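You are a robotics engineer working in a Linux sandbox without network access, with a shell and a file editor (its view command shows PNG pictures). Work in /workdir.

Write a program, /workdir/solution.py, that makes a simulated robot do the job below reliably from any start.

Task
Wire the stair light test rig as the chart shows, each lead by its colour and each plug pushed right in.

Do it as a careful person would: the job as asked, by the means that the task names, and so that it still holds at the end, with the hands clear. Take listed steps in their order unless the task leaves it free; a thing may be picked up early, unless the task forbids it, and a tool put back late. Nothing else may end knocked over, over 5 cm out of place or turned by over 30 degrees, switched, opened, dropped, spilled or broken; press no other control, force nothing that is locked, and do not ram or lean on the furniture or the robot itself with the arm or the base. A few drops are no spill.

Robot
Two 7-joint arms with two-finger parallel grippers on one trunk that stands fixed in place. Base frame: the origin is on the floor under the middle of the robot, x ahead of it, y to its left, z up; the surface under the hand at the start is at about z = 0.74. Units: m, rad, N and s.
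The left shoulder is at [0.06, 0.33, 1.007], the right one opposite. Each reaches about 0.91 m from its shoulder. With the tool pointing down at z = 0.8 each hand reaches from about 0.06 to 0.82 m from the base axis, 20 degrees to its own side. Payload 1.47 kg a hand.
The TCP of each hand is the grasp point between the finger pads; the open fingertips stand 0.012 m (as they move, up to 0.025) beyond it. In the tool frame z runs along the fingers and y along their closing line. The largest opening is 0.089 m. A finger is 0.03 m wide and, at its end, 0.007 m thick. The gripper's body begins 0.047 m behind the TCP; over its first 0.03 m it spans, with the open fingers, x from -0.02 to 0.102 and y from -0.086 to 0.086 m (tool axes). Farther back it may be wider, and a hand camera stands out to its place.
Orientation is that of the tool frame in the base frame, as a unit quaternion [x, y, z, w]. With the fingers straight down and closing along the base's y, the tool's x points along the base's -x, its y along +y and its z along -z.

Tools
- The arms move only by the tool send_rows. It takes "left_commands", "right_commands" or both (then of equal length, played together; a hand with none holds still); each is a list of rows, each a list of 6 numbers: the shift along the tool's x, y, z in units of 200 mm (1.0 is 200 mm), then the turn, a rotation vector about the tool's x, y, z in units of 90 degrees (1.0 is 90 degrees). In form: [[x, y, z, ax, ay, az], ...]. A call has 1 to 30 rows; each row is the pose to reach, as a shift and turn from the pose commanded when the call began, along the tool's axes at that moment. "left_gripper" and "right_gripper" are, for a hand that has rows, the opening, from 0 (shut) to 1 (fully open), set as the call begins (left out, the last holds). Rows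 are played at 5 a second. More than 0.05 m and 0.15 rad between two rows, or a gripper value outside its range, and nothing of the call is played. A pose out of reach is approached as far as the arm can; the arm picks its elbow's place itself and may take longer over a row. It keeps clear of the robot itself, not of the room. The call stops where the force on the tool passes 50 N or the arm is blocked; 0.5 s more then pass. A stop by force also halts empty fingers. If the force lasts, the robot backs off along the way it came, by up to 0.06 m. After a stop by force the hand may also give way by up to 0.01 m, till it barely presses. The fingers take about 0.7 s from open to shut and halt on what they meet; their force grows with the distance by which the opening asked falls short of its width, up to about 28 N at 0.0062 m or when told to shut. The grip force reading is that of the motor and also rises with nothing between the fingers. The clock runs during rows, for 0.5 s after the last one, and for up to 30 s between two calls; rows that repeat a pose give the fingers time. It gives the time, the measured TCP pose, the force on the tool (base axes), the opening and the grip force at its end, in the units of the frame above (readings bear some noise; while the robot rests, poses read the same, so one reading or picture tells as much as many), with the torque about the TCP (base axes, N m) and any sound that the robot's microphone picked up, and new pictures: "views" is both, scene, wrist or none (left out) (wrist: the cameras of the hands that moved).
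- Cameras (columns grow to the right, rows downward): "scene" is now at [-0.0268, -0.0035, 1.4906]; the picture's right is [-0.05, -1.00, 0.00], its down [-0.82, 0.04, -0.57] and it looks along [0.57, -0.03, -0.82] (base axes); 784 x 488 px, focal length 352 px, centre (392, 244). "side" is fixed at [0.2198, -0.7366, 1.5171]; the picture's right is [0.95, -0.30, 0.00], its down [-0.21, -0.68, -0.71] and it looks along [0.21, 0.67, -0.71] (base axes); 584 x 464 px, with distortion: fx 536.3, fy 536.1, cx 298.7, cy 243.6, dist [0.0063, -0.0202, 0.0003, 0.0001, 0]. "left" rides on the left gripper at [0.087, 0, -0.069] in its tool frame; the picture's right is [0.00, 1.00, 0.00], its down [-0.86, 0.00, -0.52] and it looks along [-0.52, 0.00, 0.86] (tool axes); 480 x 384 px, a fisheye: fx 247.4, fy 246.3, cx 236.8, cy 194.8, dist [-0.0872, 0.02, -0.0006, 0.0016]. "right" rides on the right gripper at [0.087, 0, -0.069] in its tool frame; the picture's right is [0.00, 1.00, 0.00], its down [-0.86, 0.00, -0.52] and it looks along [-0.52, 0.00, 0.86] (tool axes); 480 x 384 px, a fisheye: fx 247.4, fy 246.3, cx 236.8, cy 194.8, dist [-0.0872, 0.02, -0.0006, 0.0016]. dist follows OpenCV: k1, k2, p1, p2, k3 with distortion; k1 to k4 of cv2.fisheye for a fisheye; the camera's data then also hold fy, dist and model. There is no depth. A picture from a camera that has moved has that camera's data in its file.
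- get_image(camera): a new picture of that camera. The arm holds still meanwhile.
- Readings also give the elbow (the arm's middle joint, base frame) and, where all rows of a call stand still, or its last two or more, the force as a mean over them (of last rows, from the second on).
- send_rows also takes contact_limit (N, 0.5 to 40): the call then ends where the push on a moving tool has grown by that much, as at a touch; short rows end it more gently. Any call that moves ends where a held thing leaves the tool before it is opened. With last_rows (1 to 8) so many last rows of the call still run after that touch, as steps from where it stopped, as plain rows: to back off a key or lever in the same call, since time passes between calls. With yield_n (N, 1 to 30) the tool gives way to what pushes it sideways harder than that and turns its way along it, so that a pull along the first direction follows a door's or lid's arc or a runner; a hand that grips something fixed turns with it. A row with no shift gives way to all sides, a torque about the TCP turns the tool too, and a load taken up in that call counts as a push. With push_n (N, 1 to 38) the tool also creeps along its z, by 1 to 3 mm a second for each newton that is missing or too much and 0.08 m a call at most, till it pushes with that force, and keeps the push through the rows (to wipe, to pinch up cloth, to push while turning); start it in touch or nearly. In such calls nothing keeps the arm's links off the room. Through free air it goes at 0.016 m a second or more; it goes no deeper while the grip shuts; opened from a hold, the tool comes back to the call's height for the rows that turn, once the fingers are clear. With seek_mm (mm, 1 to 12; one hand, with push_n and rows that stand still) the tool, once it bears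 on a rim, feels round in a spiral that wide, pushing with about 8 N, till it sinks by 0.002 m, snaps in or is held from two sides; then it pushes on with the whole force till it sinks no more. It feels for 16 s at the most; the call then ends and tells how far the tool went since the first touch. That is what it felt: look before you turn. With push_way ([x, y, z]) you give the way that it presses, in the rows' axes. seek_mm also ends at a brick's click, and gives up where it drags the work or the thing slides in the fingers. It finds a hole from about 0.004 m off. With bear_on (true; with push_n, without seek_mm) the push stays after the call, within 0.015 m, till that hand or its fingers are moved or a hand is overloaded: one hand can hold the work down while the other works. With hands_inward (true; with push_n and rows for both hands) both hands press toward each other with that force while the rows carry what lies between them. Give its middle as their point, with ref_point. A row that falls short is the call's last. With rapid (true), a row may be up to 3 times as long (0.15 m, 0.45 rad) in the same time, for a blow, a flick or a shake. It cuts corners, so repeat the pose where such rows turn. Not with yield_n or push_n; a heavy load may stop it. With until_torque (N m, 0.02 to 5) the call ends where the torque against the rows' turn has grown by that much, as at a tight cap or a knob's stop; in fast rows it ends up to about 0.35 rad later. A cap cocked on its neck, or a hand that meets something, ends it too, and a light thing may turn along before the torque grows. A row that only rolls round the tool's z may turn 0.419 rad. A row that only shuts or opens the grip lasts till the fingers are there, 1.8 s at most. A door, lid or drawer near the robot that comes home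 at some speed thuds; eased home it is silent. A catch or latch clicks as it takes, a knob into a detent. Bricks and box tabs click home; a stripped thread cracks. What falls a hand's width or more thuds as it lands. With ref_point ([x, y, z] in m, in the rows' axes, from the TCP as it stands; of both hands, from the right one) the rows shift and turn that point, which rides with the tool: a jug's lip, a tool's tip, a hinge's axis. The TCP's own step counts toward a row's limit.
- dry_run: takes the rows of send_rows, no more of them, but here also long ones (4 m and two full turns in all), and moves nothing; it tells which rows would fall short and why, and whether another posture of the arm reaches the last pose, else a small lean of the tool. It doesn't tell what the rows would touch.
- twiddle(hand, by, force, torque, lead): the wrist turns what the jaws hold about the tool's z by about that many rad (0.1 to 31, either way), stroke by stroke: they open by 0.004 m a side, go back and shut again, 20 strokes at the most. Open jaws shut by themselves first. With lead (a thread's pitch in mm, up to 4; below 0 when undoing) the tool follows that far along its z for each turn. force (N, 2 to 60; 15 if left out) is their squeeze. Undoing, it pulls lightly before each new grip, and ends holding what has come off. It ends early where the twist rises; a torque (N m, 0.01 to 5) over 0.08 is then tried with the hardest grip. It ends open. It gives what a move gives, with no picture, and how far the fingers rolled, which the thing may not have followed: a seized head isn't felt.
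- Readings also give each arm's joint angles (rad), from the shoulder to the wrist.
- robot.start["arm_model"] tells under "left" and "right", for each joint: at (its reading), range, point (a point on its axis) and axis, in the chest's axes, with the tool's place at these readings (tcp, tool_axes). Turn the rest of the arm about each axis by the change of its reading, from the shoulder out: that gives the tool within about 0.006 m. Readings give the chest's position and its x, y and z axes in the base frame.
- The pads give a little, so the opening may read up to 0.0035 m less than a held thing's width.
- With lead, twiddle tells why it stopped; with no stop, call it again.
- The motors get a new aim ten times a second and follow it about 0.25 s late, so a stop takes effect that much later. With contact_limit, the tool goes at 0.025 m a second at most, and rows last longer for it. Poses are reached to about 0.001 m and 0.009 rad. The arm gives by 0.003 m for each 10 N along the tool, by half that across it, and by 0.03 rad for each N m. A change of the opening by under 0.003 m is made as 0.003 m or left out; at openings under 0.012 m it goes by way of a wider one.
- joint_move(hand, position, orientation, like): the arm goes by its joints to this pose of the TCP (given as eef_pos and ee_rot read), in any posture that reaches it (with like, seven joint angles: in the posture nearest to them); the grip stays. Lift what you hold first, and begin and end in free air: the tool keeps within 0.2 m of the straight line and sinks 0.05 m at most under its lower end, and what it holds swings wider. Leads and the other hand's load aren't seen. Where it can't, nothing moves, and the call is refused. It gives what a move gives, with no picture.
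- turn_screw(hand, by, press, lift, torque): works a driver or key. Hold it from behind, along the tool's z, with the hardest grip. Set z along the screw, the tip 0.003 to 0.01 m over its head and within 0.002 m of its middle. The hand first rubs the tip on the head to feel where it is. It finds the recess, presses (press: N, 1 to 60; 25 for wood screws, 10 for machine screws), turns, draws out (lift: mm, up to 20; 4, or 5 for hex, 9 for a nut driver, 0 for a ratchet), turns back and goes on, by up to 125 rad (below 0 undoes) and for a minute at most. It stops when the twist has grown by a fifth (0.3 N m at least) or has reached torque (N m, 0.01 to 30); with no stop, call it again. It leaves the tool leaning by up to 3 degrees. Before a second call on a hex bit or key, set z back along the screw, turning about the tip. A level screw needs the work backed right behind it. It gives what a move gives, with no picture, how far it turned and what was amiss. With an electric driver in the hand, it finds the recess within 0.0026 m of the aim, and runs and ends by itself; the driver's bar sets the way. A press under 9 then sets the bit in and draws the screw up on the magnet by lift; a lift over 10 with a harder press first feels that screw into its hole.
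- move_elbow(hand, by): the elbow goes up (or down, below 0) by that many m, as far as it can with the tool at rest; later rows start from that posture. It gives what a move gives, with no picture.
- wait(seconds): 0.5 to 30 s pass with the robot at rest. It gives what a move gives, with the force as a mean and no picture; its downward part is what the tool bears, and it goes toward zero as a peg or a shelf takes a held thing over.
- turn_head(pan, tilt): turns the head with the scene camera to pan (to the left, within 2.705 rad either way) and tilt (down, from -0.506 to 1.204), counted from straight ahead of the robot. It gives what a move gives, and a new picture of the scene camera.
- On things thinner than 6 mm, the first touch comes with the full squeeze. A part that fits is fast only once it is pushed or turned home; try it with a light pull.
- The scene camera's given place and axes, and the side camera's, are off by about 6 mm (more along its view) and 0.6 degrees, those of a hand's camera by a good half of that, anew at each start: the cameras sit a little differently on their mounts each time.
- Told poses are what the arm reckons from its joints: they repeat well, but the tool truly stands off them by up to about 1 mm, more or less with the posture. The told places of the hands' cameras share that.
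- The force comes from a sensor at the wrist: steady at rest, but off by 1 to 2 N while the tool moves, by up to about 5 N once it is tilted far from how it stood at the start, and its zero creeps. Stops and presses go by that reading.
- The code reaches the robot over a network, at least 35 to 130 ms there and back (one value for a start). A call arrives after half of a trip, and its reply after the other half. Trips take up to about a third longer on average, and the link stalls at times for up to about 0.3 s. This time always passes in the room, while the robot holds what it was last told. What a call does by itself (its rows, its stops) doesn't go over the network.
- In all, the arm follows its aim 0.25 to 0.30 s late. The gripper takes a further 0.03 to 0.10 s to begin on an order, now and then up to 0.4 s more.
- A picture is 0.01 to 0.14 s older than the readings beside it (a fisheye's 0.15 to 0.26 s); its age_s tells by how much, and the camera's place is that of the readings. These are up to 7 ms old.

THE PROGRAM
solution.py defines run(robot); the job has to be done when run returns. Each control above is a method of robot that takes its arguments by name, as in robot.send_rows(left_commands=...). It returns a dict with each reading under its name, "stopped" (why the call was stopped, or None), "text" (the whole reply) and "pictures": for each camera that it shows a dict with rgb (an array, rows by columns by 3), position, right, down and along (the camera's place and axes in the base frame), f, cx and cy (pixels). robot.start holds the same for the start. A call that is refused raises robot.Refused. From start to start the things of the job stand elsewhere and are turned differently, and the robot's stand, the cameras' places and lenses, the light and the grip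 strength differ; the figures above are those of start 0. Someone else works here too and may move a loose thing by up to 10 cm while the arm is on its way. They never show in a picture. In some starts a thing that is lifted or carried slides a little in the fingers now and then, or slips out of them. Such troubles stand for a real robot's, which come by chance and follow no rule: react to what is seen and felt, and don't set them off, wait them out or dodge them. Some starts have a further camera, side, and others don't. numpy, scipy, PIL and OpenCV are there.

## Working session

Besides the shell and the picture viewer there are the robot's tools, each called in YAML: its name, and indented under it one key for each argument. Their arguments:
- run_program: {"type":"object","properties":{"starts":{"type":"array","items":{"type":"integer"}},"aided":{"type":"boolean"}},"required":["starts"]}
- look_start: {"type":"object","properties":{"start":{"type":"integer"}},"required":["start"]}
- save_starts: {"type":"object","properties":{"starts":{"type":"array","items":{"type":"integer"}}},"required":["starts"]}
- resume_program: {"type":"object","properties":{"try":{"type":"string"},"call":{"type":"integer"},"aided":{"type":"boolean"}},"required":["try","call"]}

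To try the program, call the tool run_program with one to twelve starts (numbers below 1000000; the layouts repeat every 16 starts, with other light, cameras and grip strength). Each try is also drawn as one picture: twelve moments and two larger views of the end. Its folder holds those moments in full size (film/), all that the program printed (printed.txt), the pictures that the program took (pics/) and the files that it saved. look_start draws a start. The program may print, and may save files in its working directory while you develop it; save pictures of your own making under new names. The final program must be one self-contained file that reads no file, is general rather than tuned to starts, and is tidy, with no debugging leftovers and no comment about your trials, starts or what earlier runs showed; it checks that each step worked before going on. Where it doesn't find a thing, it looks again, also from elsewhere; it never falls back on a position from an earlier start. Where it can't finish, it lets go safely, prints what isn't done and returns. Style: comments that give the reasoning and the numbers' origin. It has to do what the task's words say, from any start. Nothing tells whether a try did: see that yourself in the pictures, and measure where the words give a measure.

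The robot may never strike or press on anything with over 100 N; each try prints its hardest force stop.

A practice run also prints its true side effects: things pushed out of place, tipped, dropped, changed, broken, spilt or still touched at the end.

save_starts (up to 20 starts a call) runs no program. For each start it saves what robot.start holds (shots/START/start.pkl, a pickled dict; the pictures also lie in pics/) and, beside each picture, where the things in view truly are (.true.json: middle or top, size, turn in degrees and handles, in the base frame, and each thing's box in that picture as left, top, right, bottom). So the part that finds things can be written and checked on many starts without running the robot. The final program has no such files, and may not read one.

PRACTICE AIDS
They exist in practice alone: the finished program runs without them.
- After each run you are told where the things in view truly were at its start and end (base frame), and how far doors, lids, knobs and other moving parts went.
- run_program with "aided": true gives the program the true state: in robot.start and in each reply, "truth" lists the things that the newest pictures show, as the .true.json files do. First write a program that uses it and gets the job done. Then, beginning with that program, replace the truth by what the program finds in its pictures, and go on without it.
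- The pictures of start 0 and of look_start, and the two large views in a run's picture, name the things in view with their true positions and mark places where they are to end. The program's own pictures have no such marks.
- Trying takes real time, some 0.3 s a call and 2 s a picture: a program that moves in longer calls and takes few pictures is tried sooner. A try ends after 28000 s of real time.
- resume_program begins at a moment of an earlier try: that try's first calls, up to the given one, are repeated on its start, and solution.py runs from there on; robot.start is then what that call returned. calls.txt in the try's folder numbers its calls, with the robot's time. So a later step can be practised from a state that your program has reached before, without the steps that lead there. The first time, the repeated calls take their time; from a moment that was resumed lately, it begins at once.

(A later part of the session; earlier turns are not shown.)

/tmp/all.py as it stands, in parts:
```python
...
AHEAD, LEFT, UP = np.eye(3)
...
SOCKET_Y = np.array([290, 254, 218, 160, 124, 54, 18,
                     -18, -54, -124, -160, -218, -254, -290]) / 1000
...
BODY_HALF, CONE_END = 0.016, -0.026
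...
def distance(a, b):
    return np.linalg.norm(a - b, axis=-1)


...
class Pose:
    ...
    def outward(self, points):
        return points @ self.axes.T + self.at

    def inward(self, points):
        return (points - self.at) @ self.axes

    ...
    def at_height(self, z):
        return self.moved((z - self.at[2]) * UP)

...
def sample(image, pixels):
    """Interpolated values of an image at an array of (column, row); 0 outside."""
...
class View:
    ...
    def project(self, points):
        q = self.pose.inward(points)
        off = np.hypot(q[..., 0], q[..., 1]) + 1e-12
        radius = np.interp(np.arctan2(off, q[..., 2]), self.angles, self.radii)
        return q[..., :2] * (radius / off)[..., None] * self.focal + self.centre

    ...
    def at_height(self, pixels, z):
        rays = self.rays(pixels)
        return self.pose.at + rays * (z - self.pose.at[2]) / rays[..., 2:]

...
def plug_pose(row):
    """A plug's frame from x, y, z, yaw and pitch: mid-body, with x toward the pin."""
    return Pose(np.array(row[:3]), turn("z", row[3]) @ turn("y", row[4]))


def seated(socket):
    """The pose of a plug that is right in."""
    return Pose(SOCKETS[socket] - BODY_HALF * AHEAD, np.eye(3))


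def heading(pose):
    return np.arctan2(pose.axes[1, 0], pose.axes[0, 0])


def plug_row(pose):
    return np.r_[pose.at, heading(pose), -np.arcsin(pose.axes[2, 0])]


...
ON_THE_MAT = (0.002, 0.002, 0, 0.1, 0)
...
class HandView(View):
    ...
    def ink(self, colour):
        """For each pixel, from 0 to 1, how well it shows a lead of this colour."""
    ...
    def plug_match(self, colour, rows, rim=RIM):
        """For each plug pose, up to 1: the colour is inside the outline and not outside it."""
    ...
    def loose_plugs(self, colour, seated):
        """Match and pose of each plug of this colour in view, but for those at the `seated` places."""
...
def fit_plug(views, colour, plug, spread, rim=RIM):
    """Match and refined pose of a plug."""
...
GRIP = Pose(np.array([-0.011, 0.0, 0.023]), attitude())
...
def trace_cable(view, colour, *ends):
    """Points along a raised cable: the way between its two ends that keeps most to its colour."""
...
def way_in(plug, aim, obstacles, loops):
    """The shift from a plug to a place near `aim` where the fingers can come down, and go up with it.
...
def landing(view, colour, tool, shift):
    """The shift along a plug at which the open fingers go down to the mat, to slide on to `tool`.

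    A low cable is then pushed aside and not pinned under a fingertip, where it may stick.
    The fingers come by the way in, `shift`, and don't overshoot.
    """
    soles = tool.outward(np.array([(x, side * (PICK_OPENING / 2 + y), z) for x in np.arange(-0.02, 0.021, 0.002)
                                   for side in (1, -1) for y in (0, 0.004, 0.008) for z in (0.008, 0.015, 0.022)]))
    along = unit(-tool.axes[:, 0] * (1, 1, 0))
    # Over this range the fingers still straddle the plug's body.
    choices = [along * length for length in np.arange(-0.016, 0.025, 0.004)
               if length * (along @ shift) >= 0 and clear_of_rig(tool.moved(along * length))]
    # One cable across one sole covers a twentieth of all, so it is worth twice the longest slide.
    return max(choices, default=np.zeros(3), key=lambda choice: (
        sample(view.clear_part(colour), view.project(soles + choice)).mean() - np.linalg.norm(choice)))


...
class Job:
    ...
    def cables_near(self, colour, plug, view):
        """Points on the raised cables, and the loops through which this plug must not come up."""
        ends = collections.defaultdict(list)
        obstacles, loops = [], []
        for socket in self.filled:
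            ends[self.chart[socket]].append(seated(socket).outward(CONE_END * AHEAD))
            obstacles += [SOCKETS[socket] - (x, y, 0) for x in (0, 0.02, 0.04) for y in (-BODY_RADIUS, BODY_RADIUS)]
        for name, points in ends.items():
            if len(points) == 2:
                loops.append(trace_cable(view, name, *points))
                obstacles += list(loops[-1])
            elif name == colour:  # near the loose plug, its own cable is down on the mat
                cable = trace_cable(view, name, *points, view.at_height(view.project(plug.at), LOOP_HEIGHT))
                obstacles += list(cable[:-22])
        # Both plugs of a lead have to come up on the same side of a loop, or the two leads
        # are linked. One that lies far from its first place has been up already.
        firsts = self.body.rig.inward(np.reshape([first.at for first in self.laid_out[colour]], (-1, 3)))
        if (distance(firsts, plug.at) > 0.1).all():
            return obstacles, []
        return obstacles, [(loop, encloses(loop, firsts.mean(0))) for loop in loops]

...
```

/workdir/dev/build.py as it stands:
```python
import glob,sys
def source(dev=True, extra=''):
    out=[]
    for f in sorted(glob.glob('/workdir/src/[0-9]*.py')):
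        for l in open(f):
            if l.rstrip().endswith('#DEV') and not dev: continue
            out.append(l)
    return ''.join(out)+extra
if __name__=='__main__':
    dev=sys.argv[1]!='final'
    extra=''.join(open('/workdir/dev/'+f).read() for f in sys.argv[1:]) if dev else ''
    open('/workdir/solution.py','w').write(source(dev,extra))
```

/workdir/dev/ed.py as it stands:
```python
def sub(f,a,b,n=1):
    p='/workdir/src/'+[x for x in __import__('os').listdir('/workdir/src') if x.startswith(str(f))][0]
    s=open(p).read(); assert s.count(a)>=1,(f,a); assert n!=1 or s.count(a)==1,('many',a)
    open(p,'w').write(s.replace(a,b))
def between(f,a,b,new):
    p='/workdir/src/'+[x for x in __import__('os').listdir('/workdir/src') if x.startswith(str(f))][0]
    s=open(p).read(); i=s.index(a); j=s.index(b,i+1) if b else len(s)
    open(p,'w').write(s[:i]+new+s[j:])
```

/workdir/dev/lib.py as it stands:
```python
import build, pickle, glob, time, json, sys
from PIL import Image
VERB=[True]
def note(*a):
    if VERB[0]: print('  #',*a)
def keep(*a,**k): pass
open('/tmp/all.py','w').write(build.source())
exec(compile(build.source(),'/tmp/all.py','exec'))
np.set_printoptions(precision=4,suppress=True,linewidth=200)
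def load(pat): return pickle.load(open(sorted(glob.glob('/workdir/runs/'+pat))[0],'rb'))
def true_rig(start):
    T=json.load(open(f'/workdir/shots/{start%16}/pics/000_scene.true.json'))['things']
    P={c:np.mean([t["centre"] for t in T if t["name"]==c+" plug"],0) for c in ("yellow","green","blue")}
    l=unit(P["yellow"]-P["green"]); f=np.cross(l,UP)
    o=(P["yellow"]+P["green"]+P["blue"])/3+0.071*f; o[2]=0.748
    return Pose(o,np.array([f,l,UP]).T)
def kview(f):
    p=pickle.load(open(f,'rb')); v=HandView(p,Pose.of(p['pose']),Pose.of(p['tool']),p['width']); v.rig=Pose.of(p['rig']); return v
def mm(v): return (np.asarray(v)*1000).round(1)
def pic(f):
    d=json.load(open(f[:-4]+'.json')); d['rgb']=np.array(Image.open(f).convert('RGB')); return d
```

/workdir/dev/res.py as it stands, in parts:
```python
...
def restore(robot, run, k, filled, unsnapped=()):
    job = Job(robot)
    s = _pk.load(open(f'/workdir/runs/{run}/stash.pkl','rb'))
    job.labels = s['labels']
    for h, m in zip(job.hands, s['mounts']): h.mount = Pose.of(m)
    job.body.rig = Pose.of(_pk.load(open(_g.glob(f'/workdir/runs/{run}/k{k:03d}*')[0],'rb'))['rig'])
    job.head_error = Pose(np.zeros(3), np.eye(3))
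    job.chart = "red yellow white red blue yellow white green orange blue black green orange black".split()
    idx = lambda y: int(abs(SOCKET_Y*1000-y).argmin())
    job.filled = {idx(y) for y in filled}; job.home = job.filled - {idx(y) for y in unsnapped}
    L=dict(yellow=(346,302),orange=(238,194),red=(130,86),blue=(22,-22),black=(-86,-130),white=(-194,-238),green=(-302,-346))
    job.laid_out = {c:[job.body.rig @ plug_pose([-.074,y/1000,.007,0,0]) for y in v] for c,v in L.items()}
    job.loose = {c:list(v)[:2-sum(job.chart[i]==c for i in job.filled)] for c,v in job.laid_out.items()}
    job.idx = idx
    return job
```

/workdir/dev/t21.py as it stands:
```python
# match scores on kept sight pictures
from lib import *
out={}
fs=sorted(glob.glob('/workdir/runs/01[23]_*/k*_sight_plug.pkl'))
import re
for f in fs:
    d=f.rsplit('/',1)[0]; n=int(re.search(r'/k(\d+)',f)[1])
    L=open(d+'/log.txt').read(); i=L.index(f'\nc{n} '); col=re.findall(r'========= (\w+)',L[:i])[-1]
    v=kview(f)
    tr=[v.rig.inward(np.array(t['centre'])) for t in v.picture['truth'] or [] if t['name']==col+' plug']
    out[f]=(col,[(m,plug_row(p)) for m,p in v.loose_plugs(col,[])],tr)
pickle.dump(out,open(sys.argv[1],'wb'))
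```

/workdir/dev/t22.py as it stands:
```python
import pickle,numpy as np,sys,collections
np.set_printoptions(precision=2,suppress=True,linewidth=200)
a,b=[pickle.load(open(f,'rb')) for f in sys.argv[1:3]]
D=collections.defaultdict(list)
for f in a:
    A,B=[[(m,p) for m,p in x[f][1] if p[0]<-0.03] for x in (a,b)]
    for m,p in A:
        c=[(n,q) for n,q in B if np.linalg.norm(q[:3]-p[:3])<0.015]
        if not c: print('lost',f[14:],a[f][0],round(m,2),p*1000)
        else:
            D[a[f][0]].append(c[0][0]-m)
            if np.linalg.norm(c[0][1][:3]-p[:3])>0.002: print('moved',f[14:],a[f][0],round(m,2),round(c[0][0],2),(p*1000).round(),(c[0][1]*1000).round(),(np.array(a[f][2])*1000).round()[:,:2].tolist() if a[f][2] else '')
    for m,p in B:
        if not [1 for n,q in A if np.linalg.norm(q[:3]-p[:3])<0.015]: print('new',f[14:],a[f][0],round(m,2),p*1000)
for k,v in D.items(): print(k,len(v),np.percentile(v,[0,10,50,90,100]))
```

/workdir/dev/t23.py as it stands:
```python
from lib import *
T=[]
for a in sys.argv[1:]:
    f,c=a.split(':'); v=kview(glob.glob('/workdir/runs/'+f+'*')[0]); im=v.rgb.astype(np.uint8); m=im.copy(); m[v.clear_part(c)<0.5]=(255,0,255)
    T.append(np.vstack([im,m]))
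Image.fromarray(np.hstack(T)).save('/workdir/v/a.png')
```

View /workdir/v/a.png

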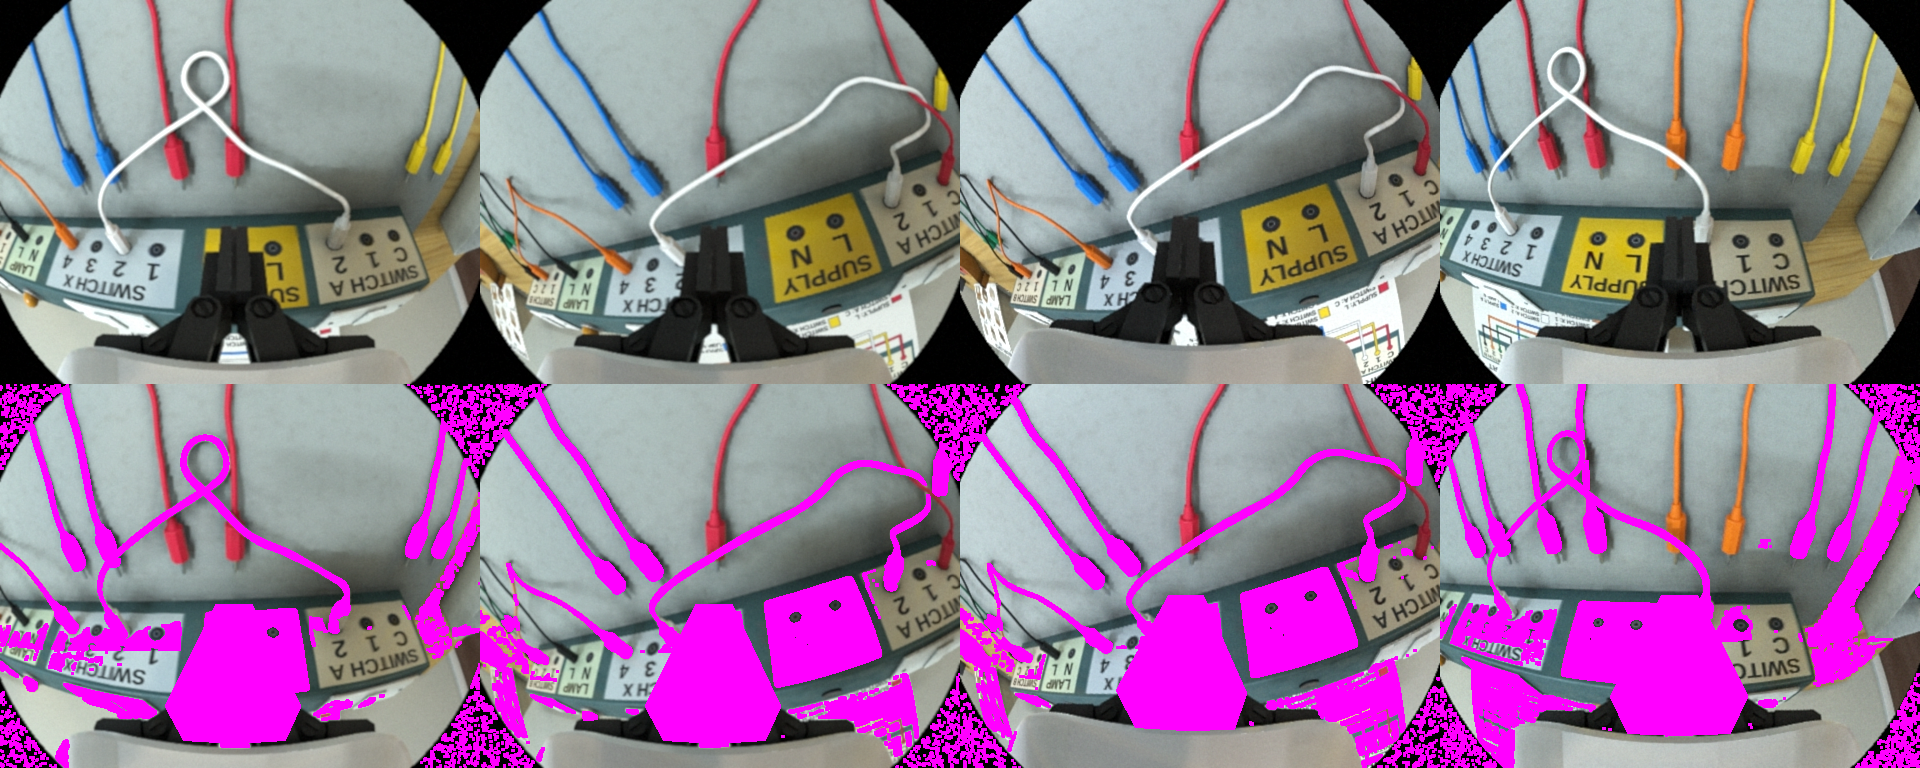

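```bash
cd /workdir/dev; cat > t25.py <<'E'
from lib import *
for r,k in (('013_start61',284),('013_start118',269),('013_start73',281),('013_start51',345),('013_start61',328),('013_start73',301)):
    v0,v=[kview(glob.glob(f'/workdir/runs/{r}/k{n}*')[0]) for n in (k-2,k)]
    P=[p for _,p in v.loose_plugs('red',[]) if p.at[0]<-0.03]; p=min(P,key=lambda p:distance(p.at[:2],v.tool.at[:2]))
    c=trace_cable(v,'white',*[seated(i).outward(CONE_END*AHEAD) for i in (2,6)])
    c=c[abs(c[:,1]-p.at[1])<0.03]; c=c[distance(c[:,:2],p.at[:2])<0.045][::2]
    zs=np.arange(0,0.06,0.002); out=[]
    for q in c:
        Q=np.array([v.at_height(v.project(q),z) for z in zs]); w=sample(v0.ink('white'),v0.project(Q))
        out.append(mm(p.inward((Q*w[:,None]).sum(0)/(w.sum()+1e-9))+.007*UP).round().astype(int).tolist())
    print(r,k,out)
E
python3 t25.py
```

```text
013_start61 284 [[2, 29, 17], [-5, 18, 19], [-14, 11, 22], [-25, 4, 25], [-34, -4, 23]]
013_start118 269 [[4, 29, 12], [-1, 18, 10], [-11, 10, 13], [-24, 3, 18], [-26, -5, 10]]
013_start73 281 [[-13, 28, 28], [-19, 18, 28], [-26, 12, 29], [-30, 5, 25]]
013_start51 345 [[-8, 35, 19], [-18, 24, 23], [-28, 17, 28], [-35, 10, 28]]
013_start61 328 [[-17, 21, 26], [-8, 10, 26], [-2, 0, 29], [5, -11, 29], [12, -18, 29], [38, -31, 14]]
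013_start73 301 [[-12, 24, 18], [-13, 17, 23], [-4, 9, 20], [6, 1, 17], [1, -4, 27], [10, -12, 24], [19, -20, 22], [16, -25, 28]]
```

```bash
cd /workdir/dev; cat > e.py <<'E'
from ed import *
sub(60,'np.arange(-0.016, 0.025, 0.004)','np.arange(-0.016, 0.033, 0.004)')
sub(60,'''    # One cable across one sole covers a twentieth of all, so it is worth twice the longest slide.
''','''    # A cable across one sole covers a twentieth of all, which outweighs the longest slide.
''')
sub(70,'''        # Both plugs of a lead have to come up''','''        # One view doesn't tell a cable's height: it may sag to where the hovering fingertips are.
        obstacles += [view.at_height(view.project(point), 0.02) for loop in loops for point in loop[5:-5]]
        # Both plugs of a lead have to come up''')
E
python3 e.py
cat > t24.py <<'E'
from lib import *
import re
class J(Job):
    def __init__(s): pass
chart="red yellow white red blue yellow white green orange blue black green orange black".split()
idx = lambda y: int(abs(SOCKET_Y*1000-y).argmin())
LL=dict(yellow=(346,302),orange=(238,194),red=(130,86),blue=(22,-22),black=(-86,-130),white=(-194,-238),green=(-302,-346))
for f in sorted(glob.glob('/workdir/runs/013_*/k*_sight_plug.pkl'))[1::2]:
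    d=f.rsplit('/',1)[0]; n=int(re.search(r'/k(\d+)',f)[1])
    L=open(d+'/log.txt').read(); i=L.index(f'\nc{n} '); steps=re.findall(r'========= (\w+) .* (\S+)\n',L[:i]); col=steps[-1][0]
    m=re.search(r'way in \[(.*?)\]',L[i:i+1500])
    if not m: continue
    old=np.array(m[1].split(),float)/1000
    v=kview(f); P=[p for _,p in v.loose_plugs(col,[]) if p.at[0]<-0.03]
    if not P: continue
    p=min(P,key=lambda p:distance(p.at[:2],v.tool.at[:2]))
    j=J(); j.chart=chart; j.filled={idx(float(y)) for c,y in steps}-{idx(float(steps[-1][1]))}
    j.body=J(); j.body.rig=v.rig; j.laid_out={c:[v.rig @ plug_pose([-.074,y/1000,.007,0,0]) for y in u] for c,u in LL.items()}
    shift=way_in(p,p.at,*j.cables_near(col,p,v))
    s=landing(v,col,p@GRIP,shift)
    if np.linalg.norm(s)+np.linalg.norm(shift)>1e-3: print(f[14:-15],col,mm(plug_row(p)),mm(old),'->',mm(shift),mm(s))
E
python3 t24.py
```

```text
013_start118/k178_r orange [-75.8 194.4   7.   13.5  -0. ] [-24.  32.   0.] -> [-8. 36.  0.] [-4.  -0.1 -0. ]
013_start118/k269_l red [-75.2 129.9   7.  -49.3   0. ] [ 4. -4.  0.] -> [  8. -12.   0.] [32.  -1.6  0. ]
013_start118/k302_l red [ -67.5  127.5    7.  -520.1    0. ] [12.  0.  0.] -> [ 8. -8.  0.] [17.4 -9.9  0. ]
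013_start118/k433_l yellow [-76.5 301.5   7.  -10.3  -0. ] [-8.  0.  0.] -> [-8.  4.  0.] [ 0. -0.  0.]
013_start118/k508_r blue [-75.1  22.5   7.    2.4   0. ] [-16.  -4.   0.] -> [-12. -12.   0.] [0. 0. 0.]
013_start118/k533_r blue [ -73.5  -23.9    7.  -462.8    0. ] [-4.  0.  0.] -> [-4.  0.  0.] [ 0. -0.  0.]
013_start118/k557_r green [ -77.3 -301.3    7.    -5.6    0. ] [-8. -4.  0.] -> [-8.  0.  0.] [ 0. -0.  0.]
013_start51/k230_l orange [-74.2 192.9   7.  -11.6  -0. ] [-24.  32.   0.] -> [-16.  36.   0.] [-8.   0.1 -0. ]
013_start51/k345_l red [-71.1 133.1   7.   38.6   0. ] [0. 0. 0.] -> [ 0. -4.  0.] [0. 0. 0.]
013_start51/k394_l red [ -72.1   82.3    7.  -474.1    0. ] [16.  8.  0.] -> [24.  8.  0.] [17.8 -9.1  0. ]
013_start51/k439_l yellow [-73.5 302.    7.   -3.1  -0. ] [-8.  4.  0.] -> [-8.  4.  0.] [ 0. -0.  0.]
013_start51/k483_l yellow [  -73.2   347.      7.  -3035.      0. ] [0. 0. 0.] -> [ 0. 44.  0.] [0. 0. 0.]
013_start51/k531_l blue [-74.2  22.4   7.   -6.9   0. ] [ -8. -20.   0.] -> [-12. -16.   0.] [-8.   0.1 -0. ]
013_start51/k558_r blue [ -74.2  -24.9    7.  -475.3    0. ] [-4.  0.  0.] -> [-4.  0.  0.] [ 0. -0.  0.]
013_start51/k586_r green [ -74.8 -301.3    7.    -3.    -0. ] [-8. -8.  0.] -> [-8.  0.  0.] [ 0. -0.  0.]
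013_start61/k190_l orange [-73.6 193.7   7.    0.2   0. ] [-12.  36.   0.] -> [-16.  36.   0.] [-8. -0. -0.]
013_start61/k284_l red [-75.1 130.    7.  -49.2   0. ] [ 4. -4.  0.] -> [ 8. -8.  0.] [32.  -1.6  0. ]
013_start61/k328_l red [ -72.5   83.5    7.  -408.8    0. ] [24.  8.  0.] -> [32. 24.  0.] [ 0. -0.  0.]
013_start61/k353_l yellow [-75.4 302.4   7.   -4.5   0. ] [-8.  4.  0.] -> [-8.  4.  0.] [ 0. -0.  0.]
013_start61/k498_l blue [-74.2  25.4   7.  416.3  -0. ] [-12. -28.   0.] -> [-12. -28.   0.] [0. 0. 0.]
013_start61/k543_r green [ -75.3 -302.4    7.    -8.6    0. ] [-8. -4.  0.] -> [-8.  0.  0.] [ 0. -0.  0.]
013_start73/k209_l orange [-74.1 193.9   7.    1.    0. ] [-24.  32.   0.] -> [-16.  36.   0.] [-4. -0. -0.]
013_start73/k281_l red [-74.9 131.1   7.  -55.7   0. ] [ 0. -4.  0.] -> [ 8. -4.  0.] [28.  -1.6  0. ]
013_start73/k301_l red [ -72.8   84.3    7.  -424.7   -0. ] [24.  8.  0.] -> [32. 16.  0.] [ 0. -0.  0.]
013_start73/k350_l yellow [-75.8 301.6   7.    0.2   0. ] [-8.  4.  0.] -> [-8.  0.  0.] [0. 0. 0.]
013_start73/k496_l blue [-73.9  25.7   7.  430.1   0. ] [-24. -20.   0.] -> [-24. -20.   0.] [0. 0. 0.]
013_start73/k544_r green [ -74.1 -301.9    7.    -1.7   -0. ] [-8. -8.  0.] -> [-8. -4.  0.] [ 0. -0.  0.]
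```

```bash
cd /workdir/dev; python3 t21.py /tmp/m2.pkl; python3 t22.py /tmp/m0.pkl /tmp/m2.pkl; python3 - <<'E'
import pickle,numpy as np
for n in '02':
    a=pickle.load(open(f'/tmp/m{n}.pkl','rb'))
    print(n,[(f[14:-15],a[f][0],round(m,2)) for f in a for m,p in a[f][1] if abs(p[3])>2 and p[0]<-0.04])
E
grep -A3 "^c483 " ../runs/013_start51/log.txt | cut -c1-200; python3 t23.py 013_start51/k481:yellow 013_start51/k483:yellow
```

```text
new 013_start118/k347_l_sight_plug.pkl red 0.69 [  -60.59   130.51     7.   -1147.98     0.  ]
new 013_start118/k349_l_sight_plug.pkl red 0.63 [  -61.02   128.23     7.   -1141.72     0.  ]
new 013_start118/k381_l_sight_plug.pkl red 0.62 [  -59.33   128.99     7.   -1141.56    -0.  ]
new 013_start118/k413_l_sight_plug.pkl red 0.61 [  -60.71   126.6      7.   -1158.1      0.  ]
orange 64 [0.   0.   0.   0.04 0.14]
red 50 [-0.02  0.    0.    0.13  0.15]
yellow 48 [0. 0. 0. 0. 0.]
white 64 [0. 0. 0. 0. 0.]
black 52 [-0.05  0.    0.    0.    0.13]
blue 56 [-0.04  0.    0.    0.09  0.13]
green 46 [-0.  0.  0.  0.  0.]
0 [('012_start102/k307_r', 'white', np.float32(0.76)), ('012_start102/k332_r', 'white', np.float32(0.73)), ('012_start42/k313_r', 'white', np.float32(0.6)), ('012_start57/k303_r', 'white', np.float32(0.61)), ('013_start51/k296_r', 'orange', np.float32(0.63)), ('013_start51/k483_l', 'yellow', np.float32(0.6)), ('013_start61/k164_r', 'black', np.float32(0.63))]
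2 [('012_start102/k307_r', 'white', np.float32(0.76)), ('012_start102/k332_r', 'white', np.float32(0.73)), ('012_start42/k313_r', 'white', np.float32(0.6)), ('012_start57/k303_r', 'white', np.float32(0.61)), ('013_start51/k296_r', 'orange', np.float32(0.63)), ('013_start51/k483_l', 'yellow', np.float32(0.6)), ('013_start61/k164_r', 'black', np.float32(0.63))]
c483 t=814.0 w=2942 sight_plug<fetch get_image   
  # rig_shift 6 6 5 [-0.7 -1.7  0.7 -1.6] 0.05
  # found [(0.81, array([-73. , 348.7,   7. , 113.1,   0. ]))] [array([-70.5, 350.7,   8.1]), array([-11. , 255.7,  42.1])]
  # two sides 0.78 [-71.2 348.9   4.5 114.7   2.8]
```

View /workdir/v/a.png

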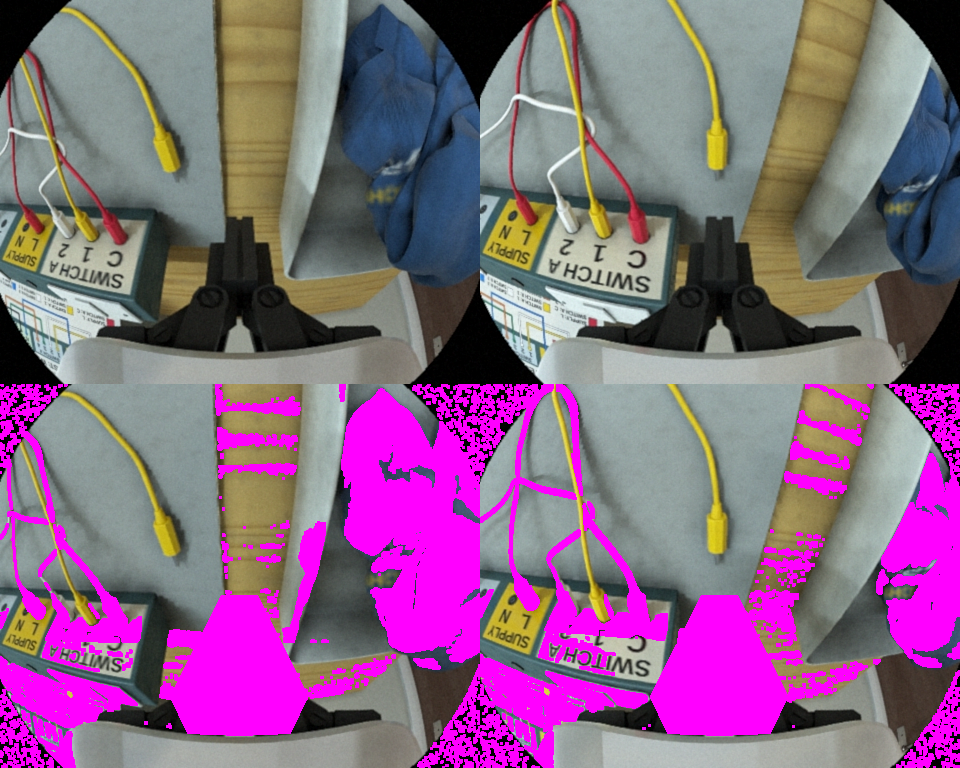

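```bash
cd /workdir/dev; cat > e.py <<'E'
from ed import *
between(40,'            # With its cable hidden a plug','        found.sort','''            start = starts[self.plug_match(colour, starts).argmax()]
            # With its cable hidden a plug looks much the same reversed; most point at the rig.
            fits = [fit_plug([self], colour, plug_pose(start + (0, 0, 0, yaw, 0)), ON_THE_MAT) for yaw in (0, np.pi)]
            found.append(max(fits, key=lambda fit: fit[0] + 0.04 * np.cos(heading(fit[1]))))
''')
E
python3 e.py; time python3 t21.py /tmp/m3.pkl; python3 t22.py /tmp/m2.pkl /tmp/m3.pkl | cut -c1-200; python3 - <<'E'
import pickle,numpy as np
for n in '3':
    a=pickle.load(open(f'/tmp/m{n}.pkl','rb'))
    print(n,[(f[14:-15],a[f][0],round(m,2),(p*1000).round()) for f in a for m,p in a[f][1] if abs(p[3])>2 and p[0]<-0.04])
E
```

```text
moved 012_start102/k307_r_sight_plug.pkl white 0.76 0.97 [ -54. -261.    7. 2449.    0.] [ -52. -263.    7. -716.    0.] [[-10.0, 18.0], [-48.0, -264.0]]
moved 012_start102/k332_r_sight_plug.pkl white 0.73 0.96 [ -53. -262.    7. 2457.    0.] [ -51. -264.    7. -684.    0.] [[-11.0, 18.0], [-49.0, -265.0]]
lost 012_start35/k481_l_sight_plug.pkl white 0.5 [-102.86  -98.85    7.    878.93    0.  ]
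moved 012_start42/k313_r_sight_plug.pkl white 0.6 0.84 [ -69. -243.    7. 2384.   -0.] [ -66. -245.    7. -768.   -0.] [[-10.0, 17.0], [-64.0, -248.0]]
new 012_start57/k301_r_sight_plug.pkl white 0.54 [  -98.9     -8.94     7.   -2285.32    -0.  ]
orange 64 [-0.    0.    0.    0.    0.21]
red 54 [-0.  0.  0.  0.  0.]
yellow 48 [-0.    0.    0.    0.    0.21]
white 63 [-0.    0.    0.    0.    0.25]
black 52 [-0.    0.    0.    0.    0.18]
blue 56 [0. 0. 0. 0. 0.]
green 46 [-0.  0.  0.  0.  0.]
3 [('012_start57/k301_r', 'white', np.float32(0.54), array([  -99.,    -9.,     7., -2285.,    -0.]))]
real	1m47.367s
user	1m44.167s
sys	0m2.514s
```

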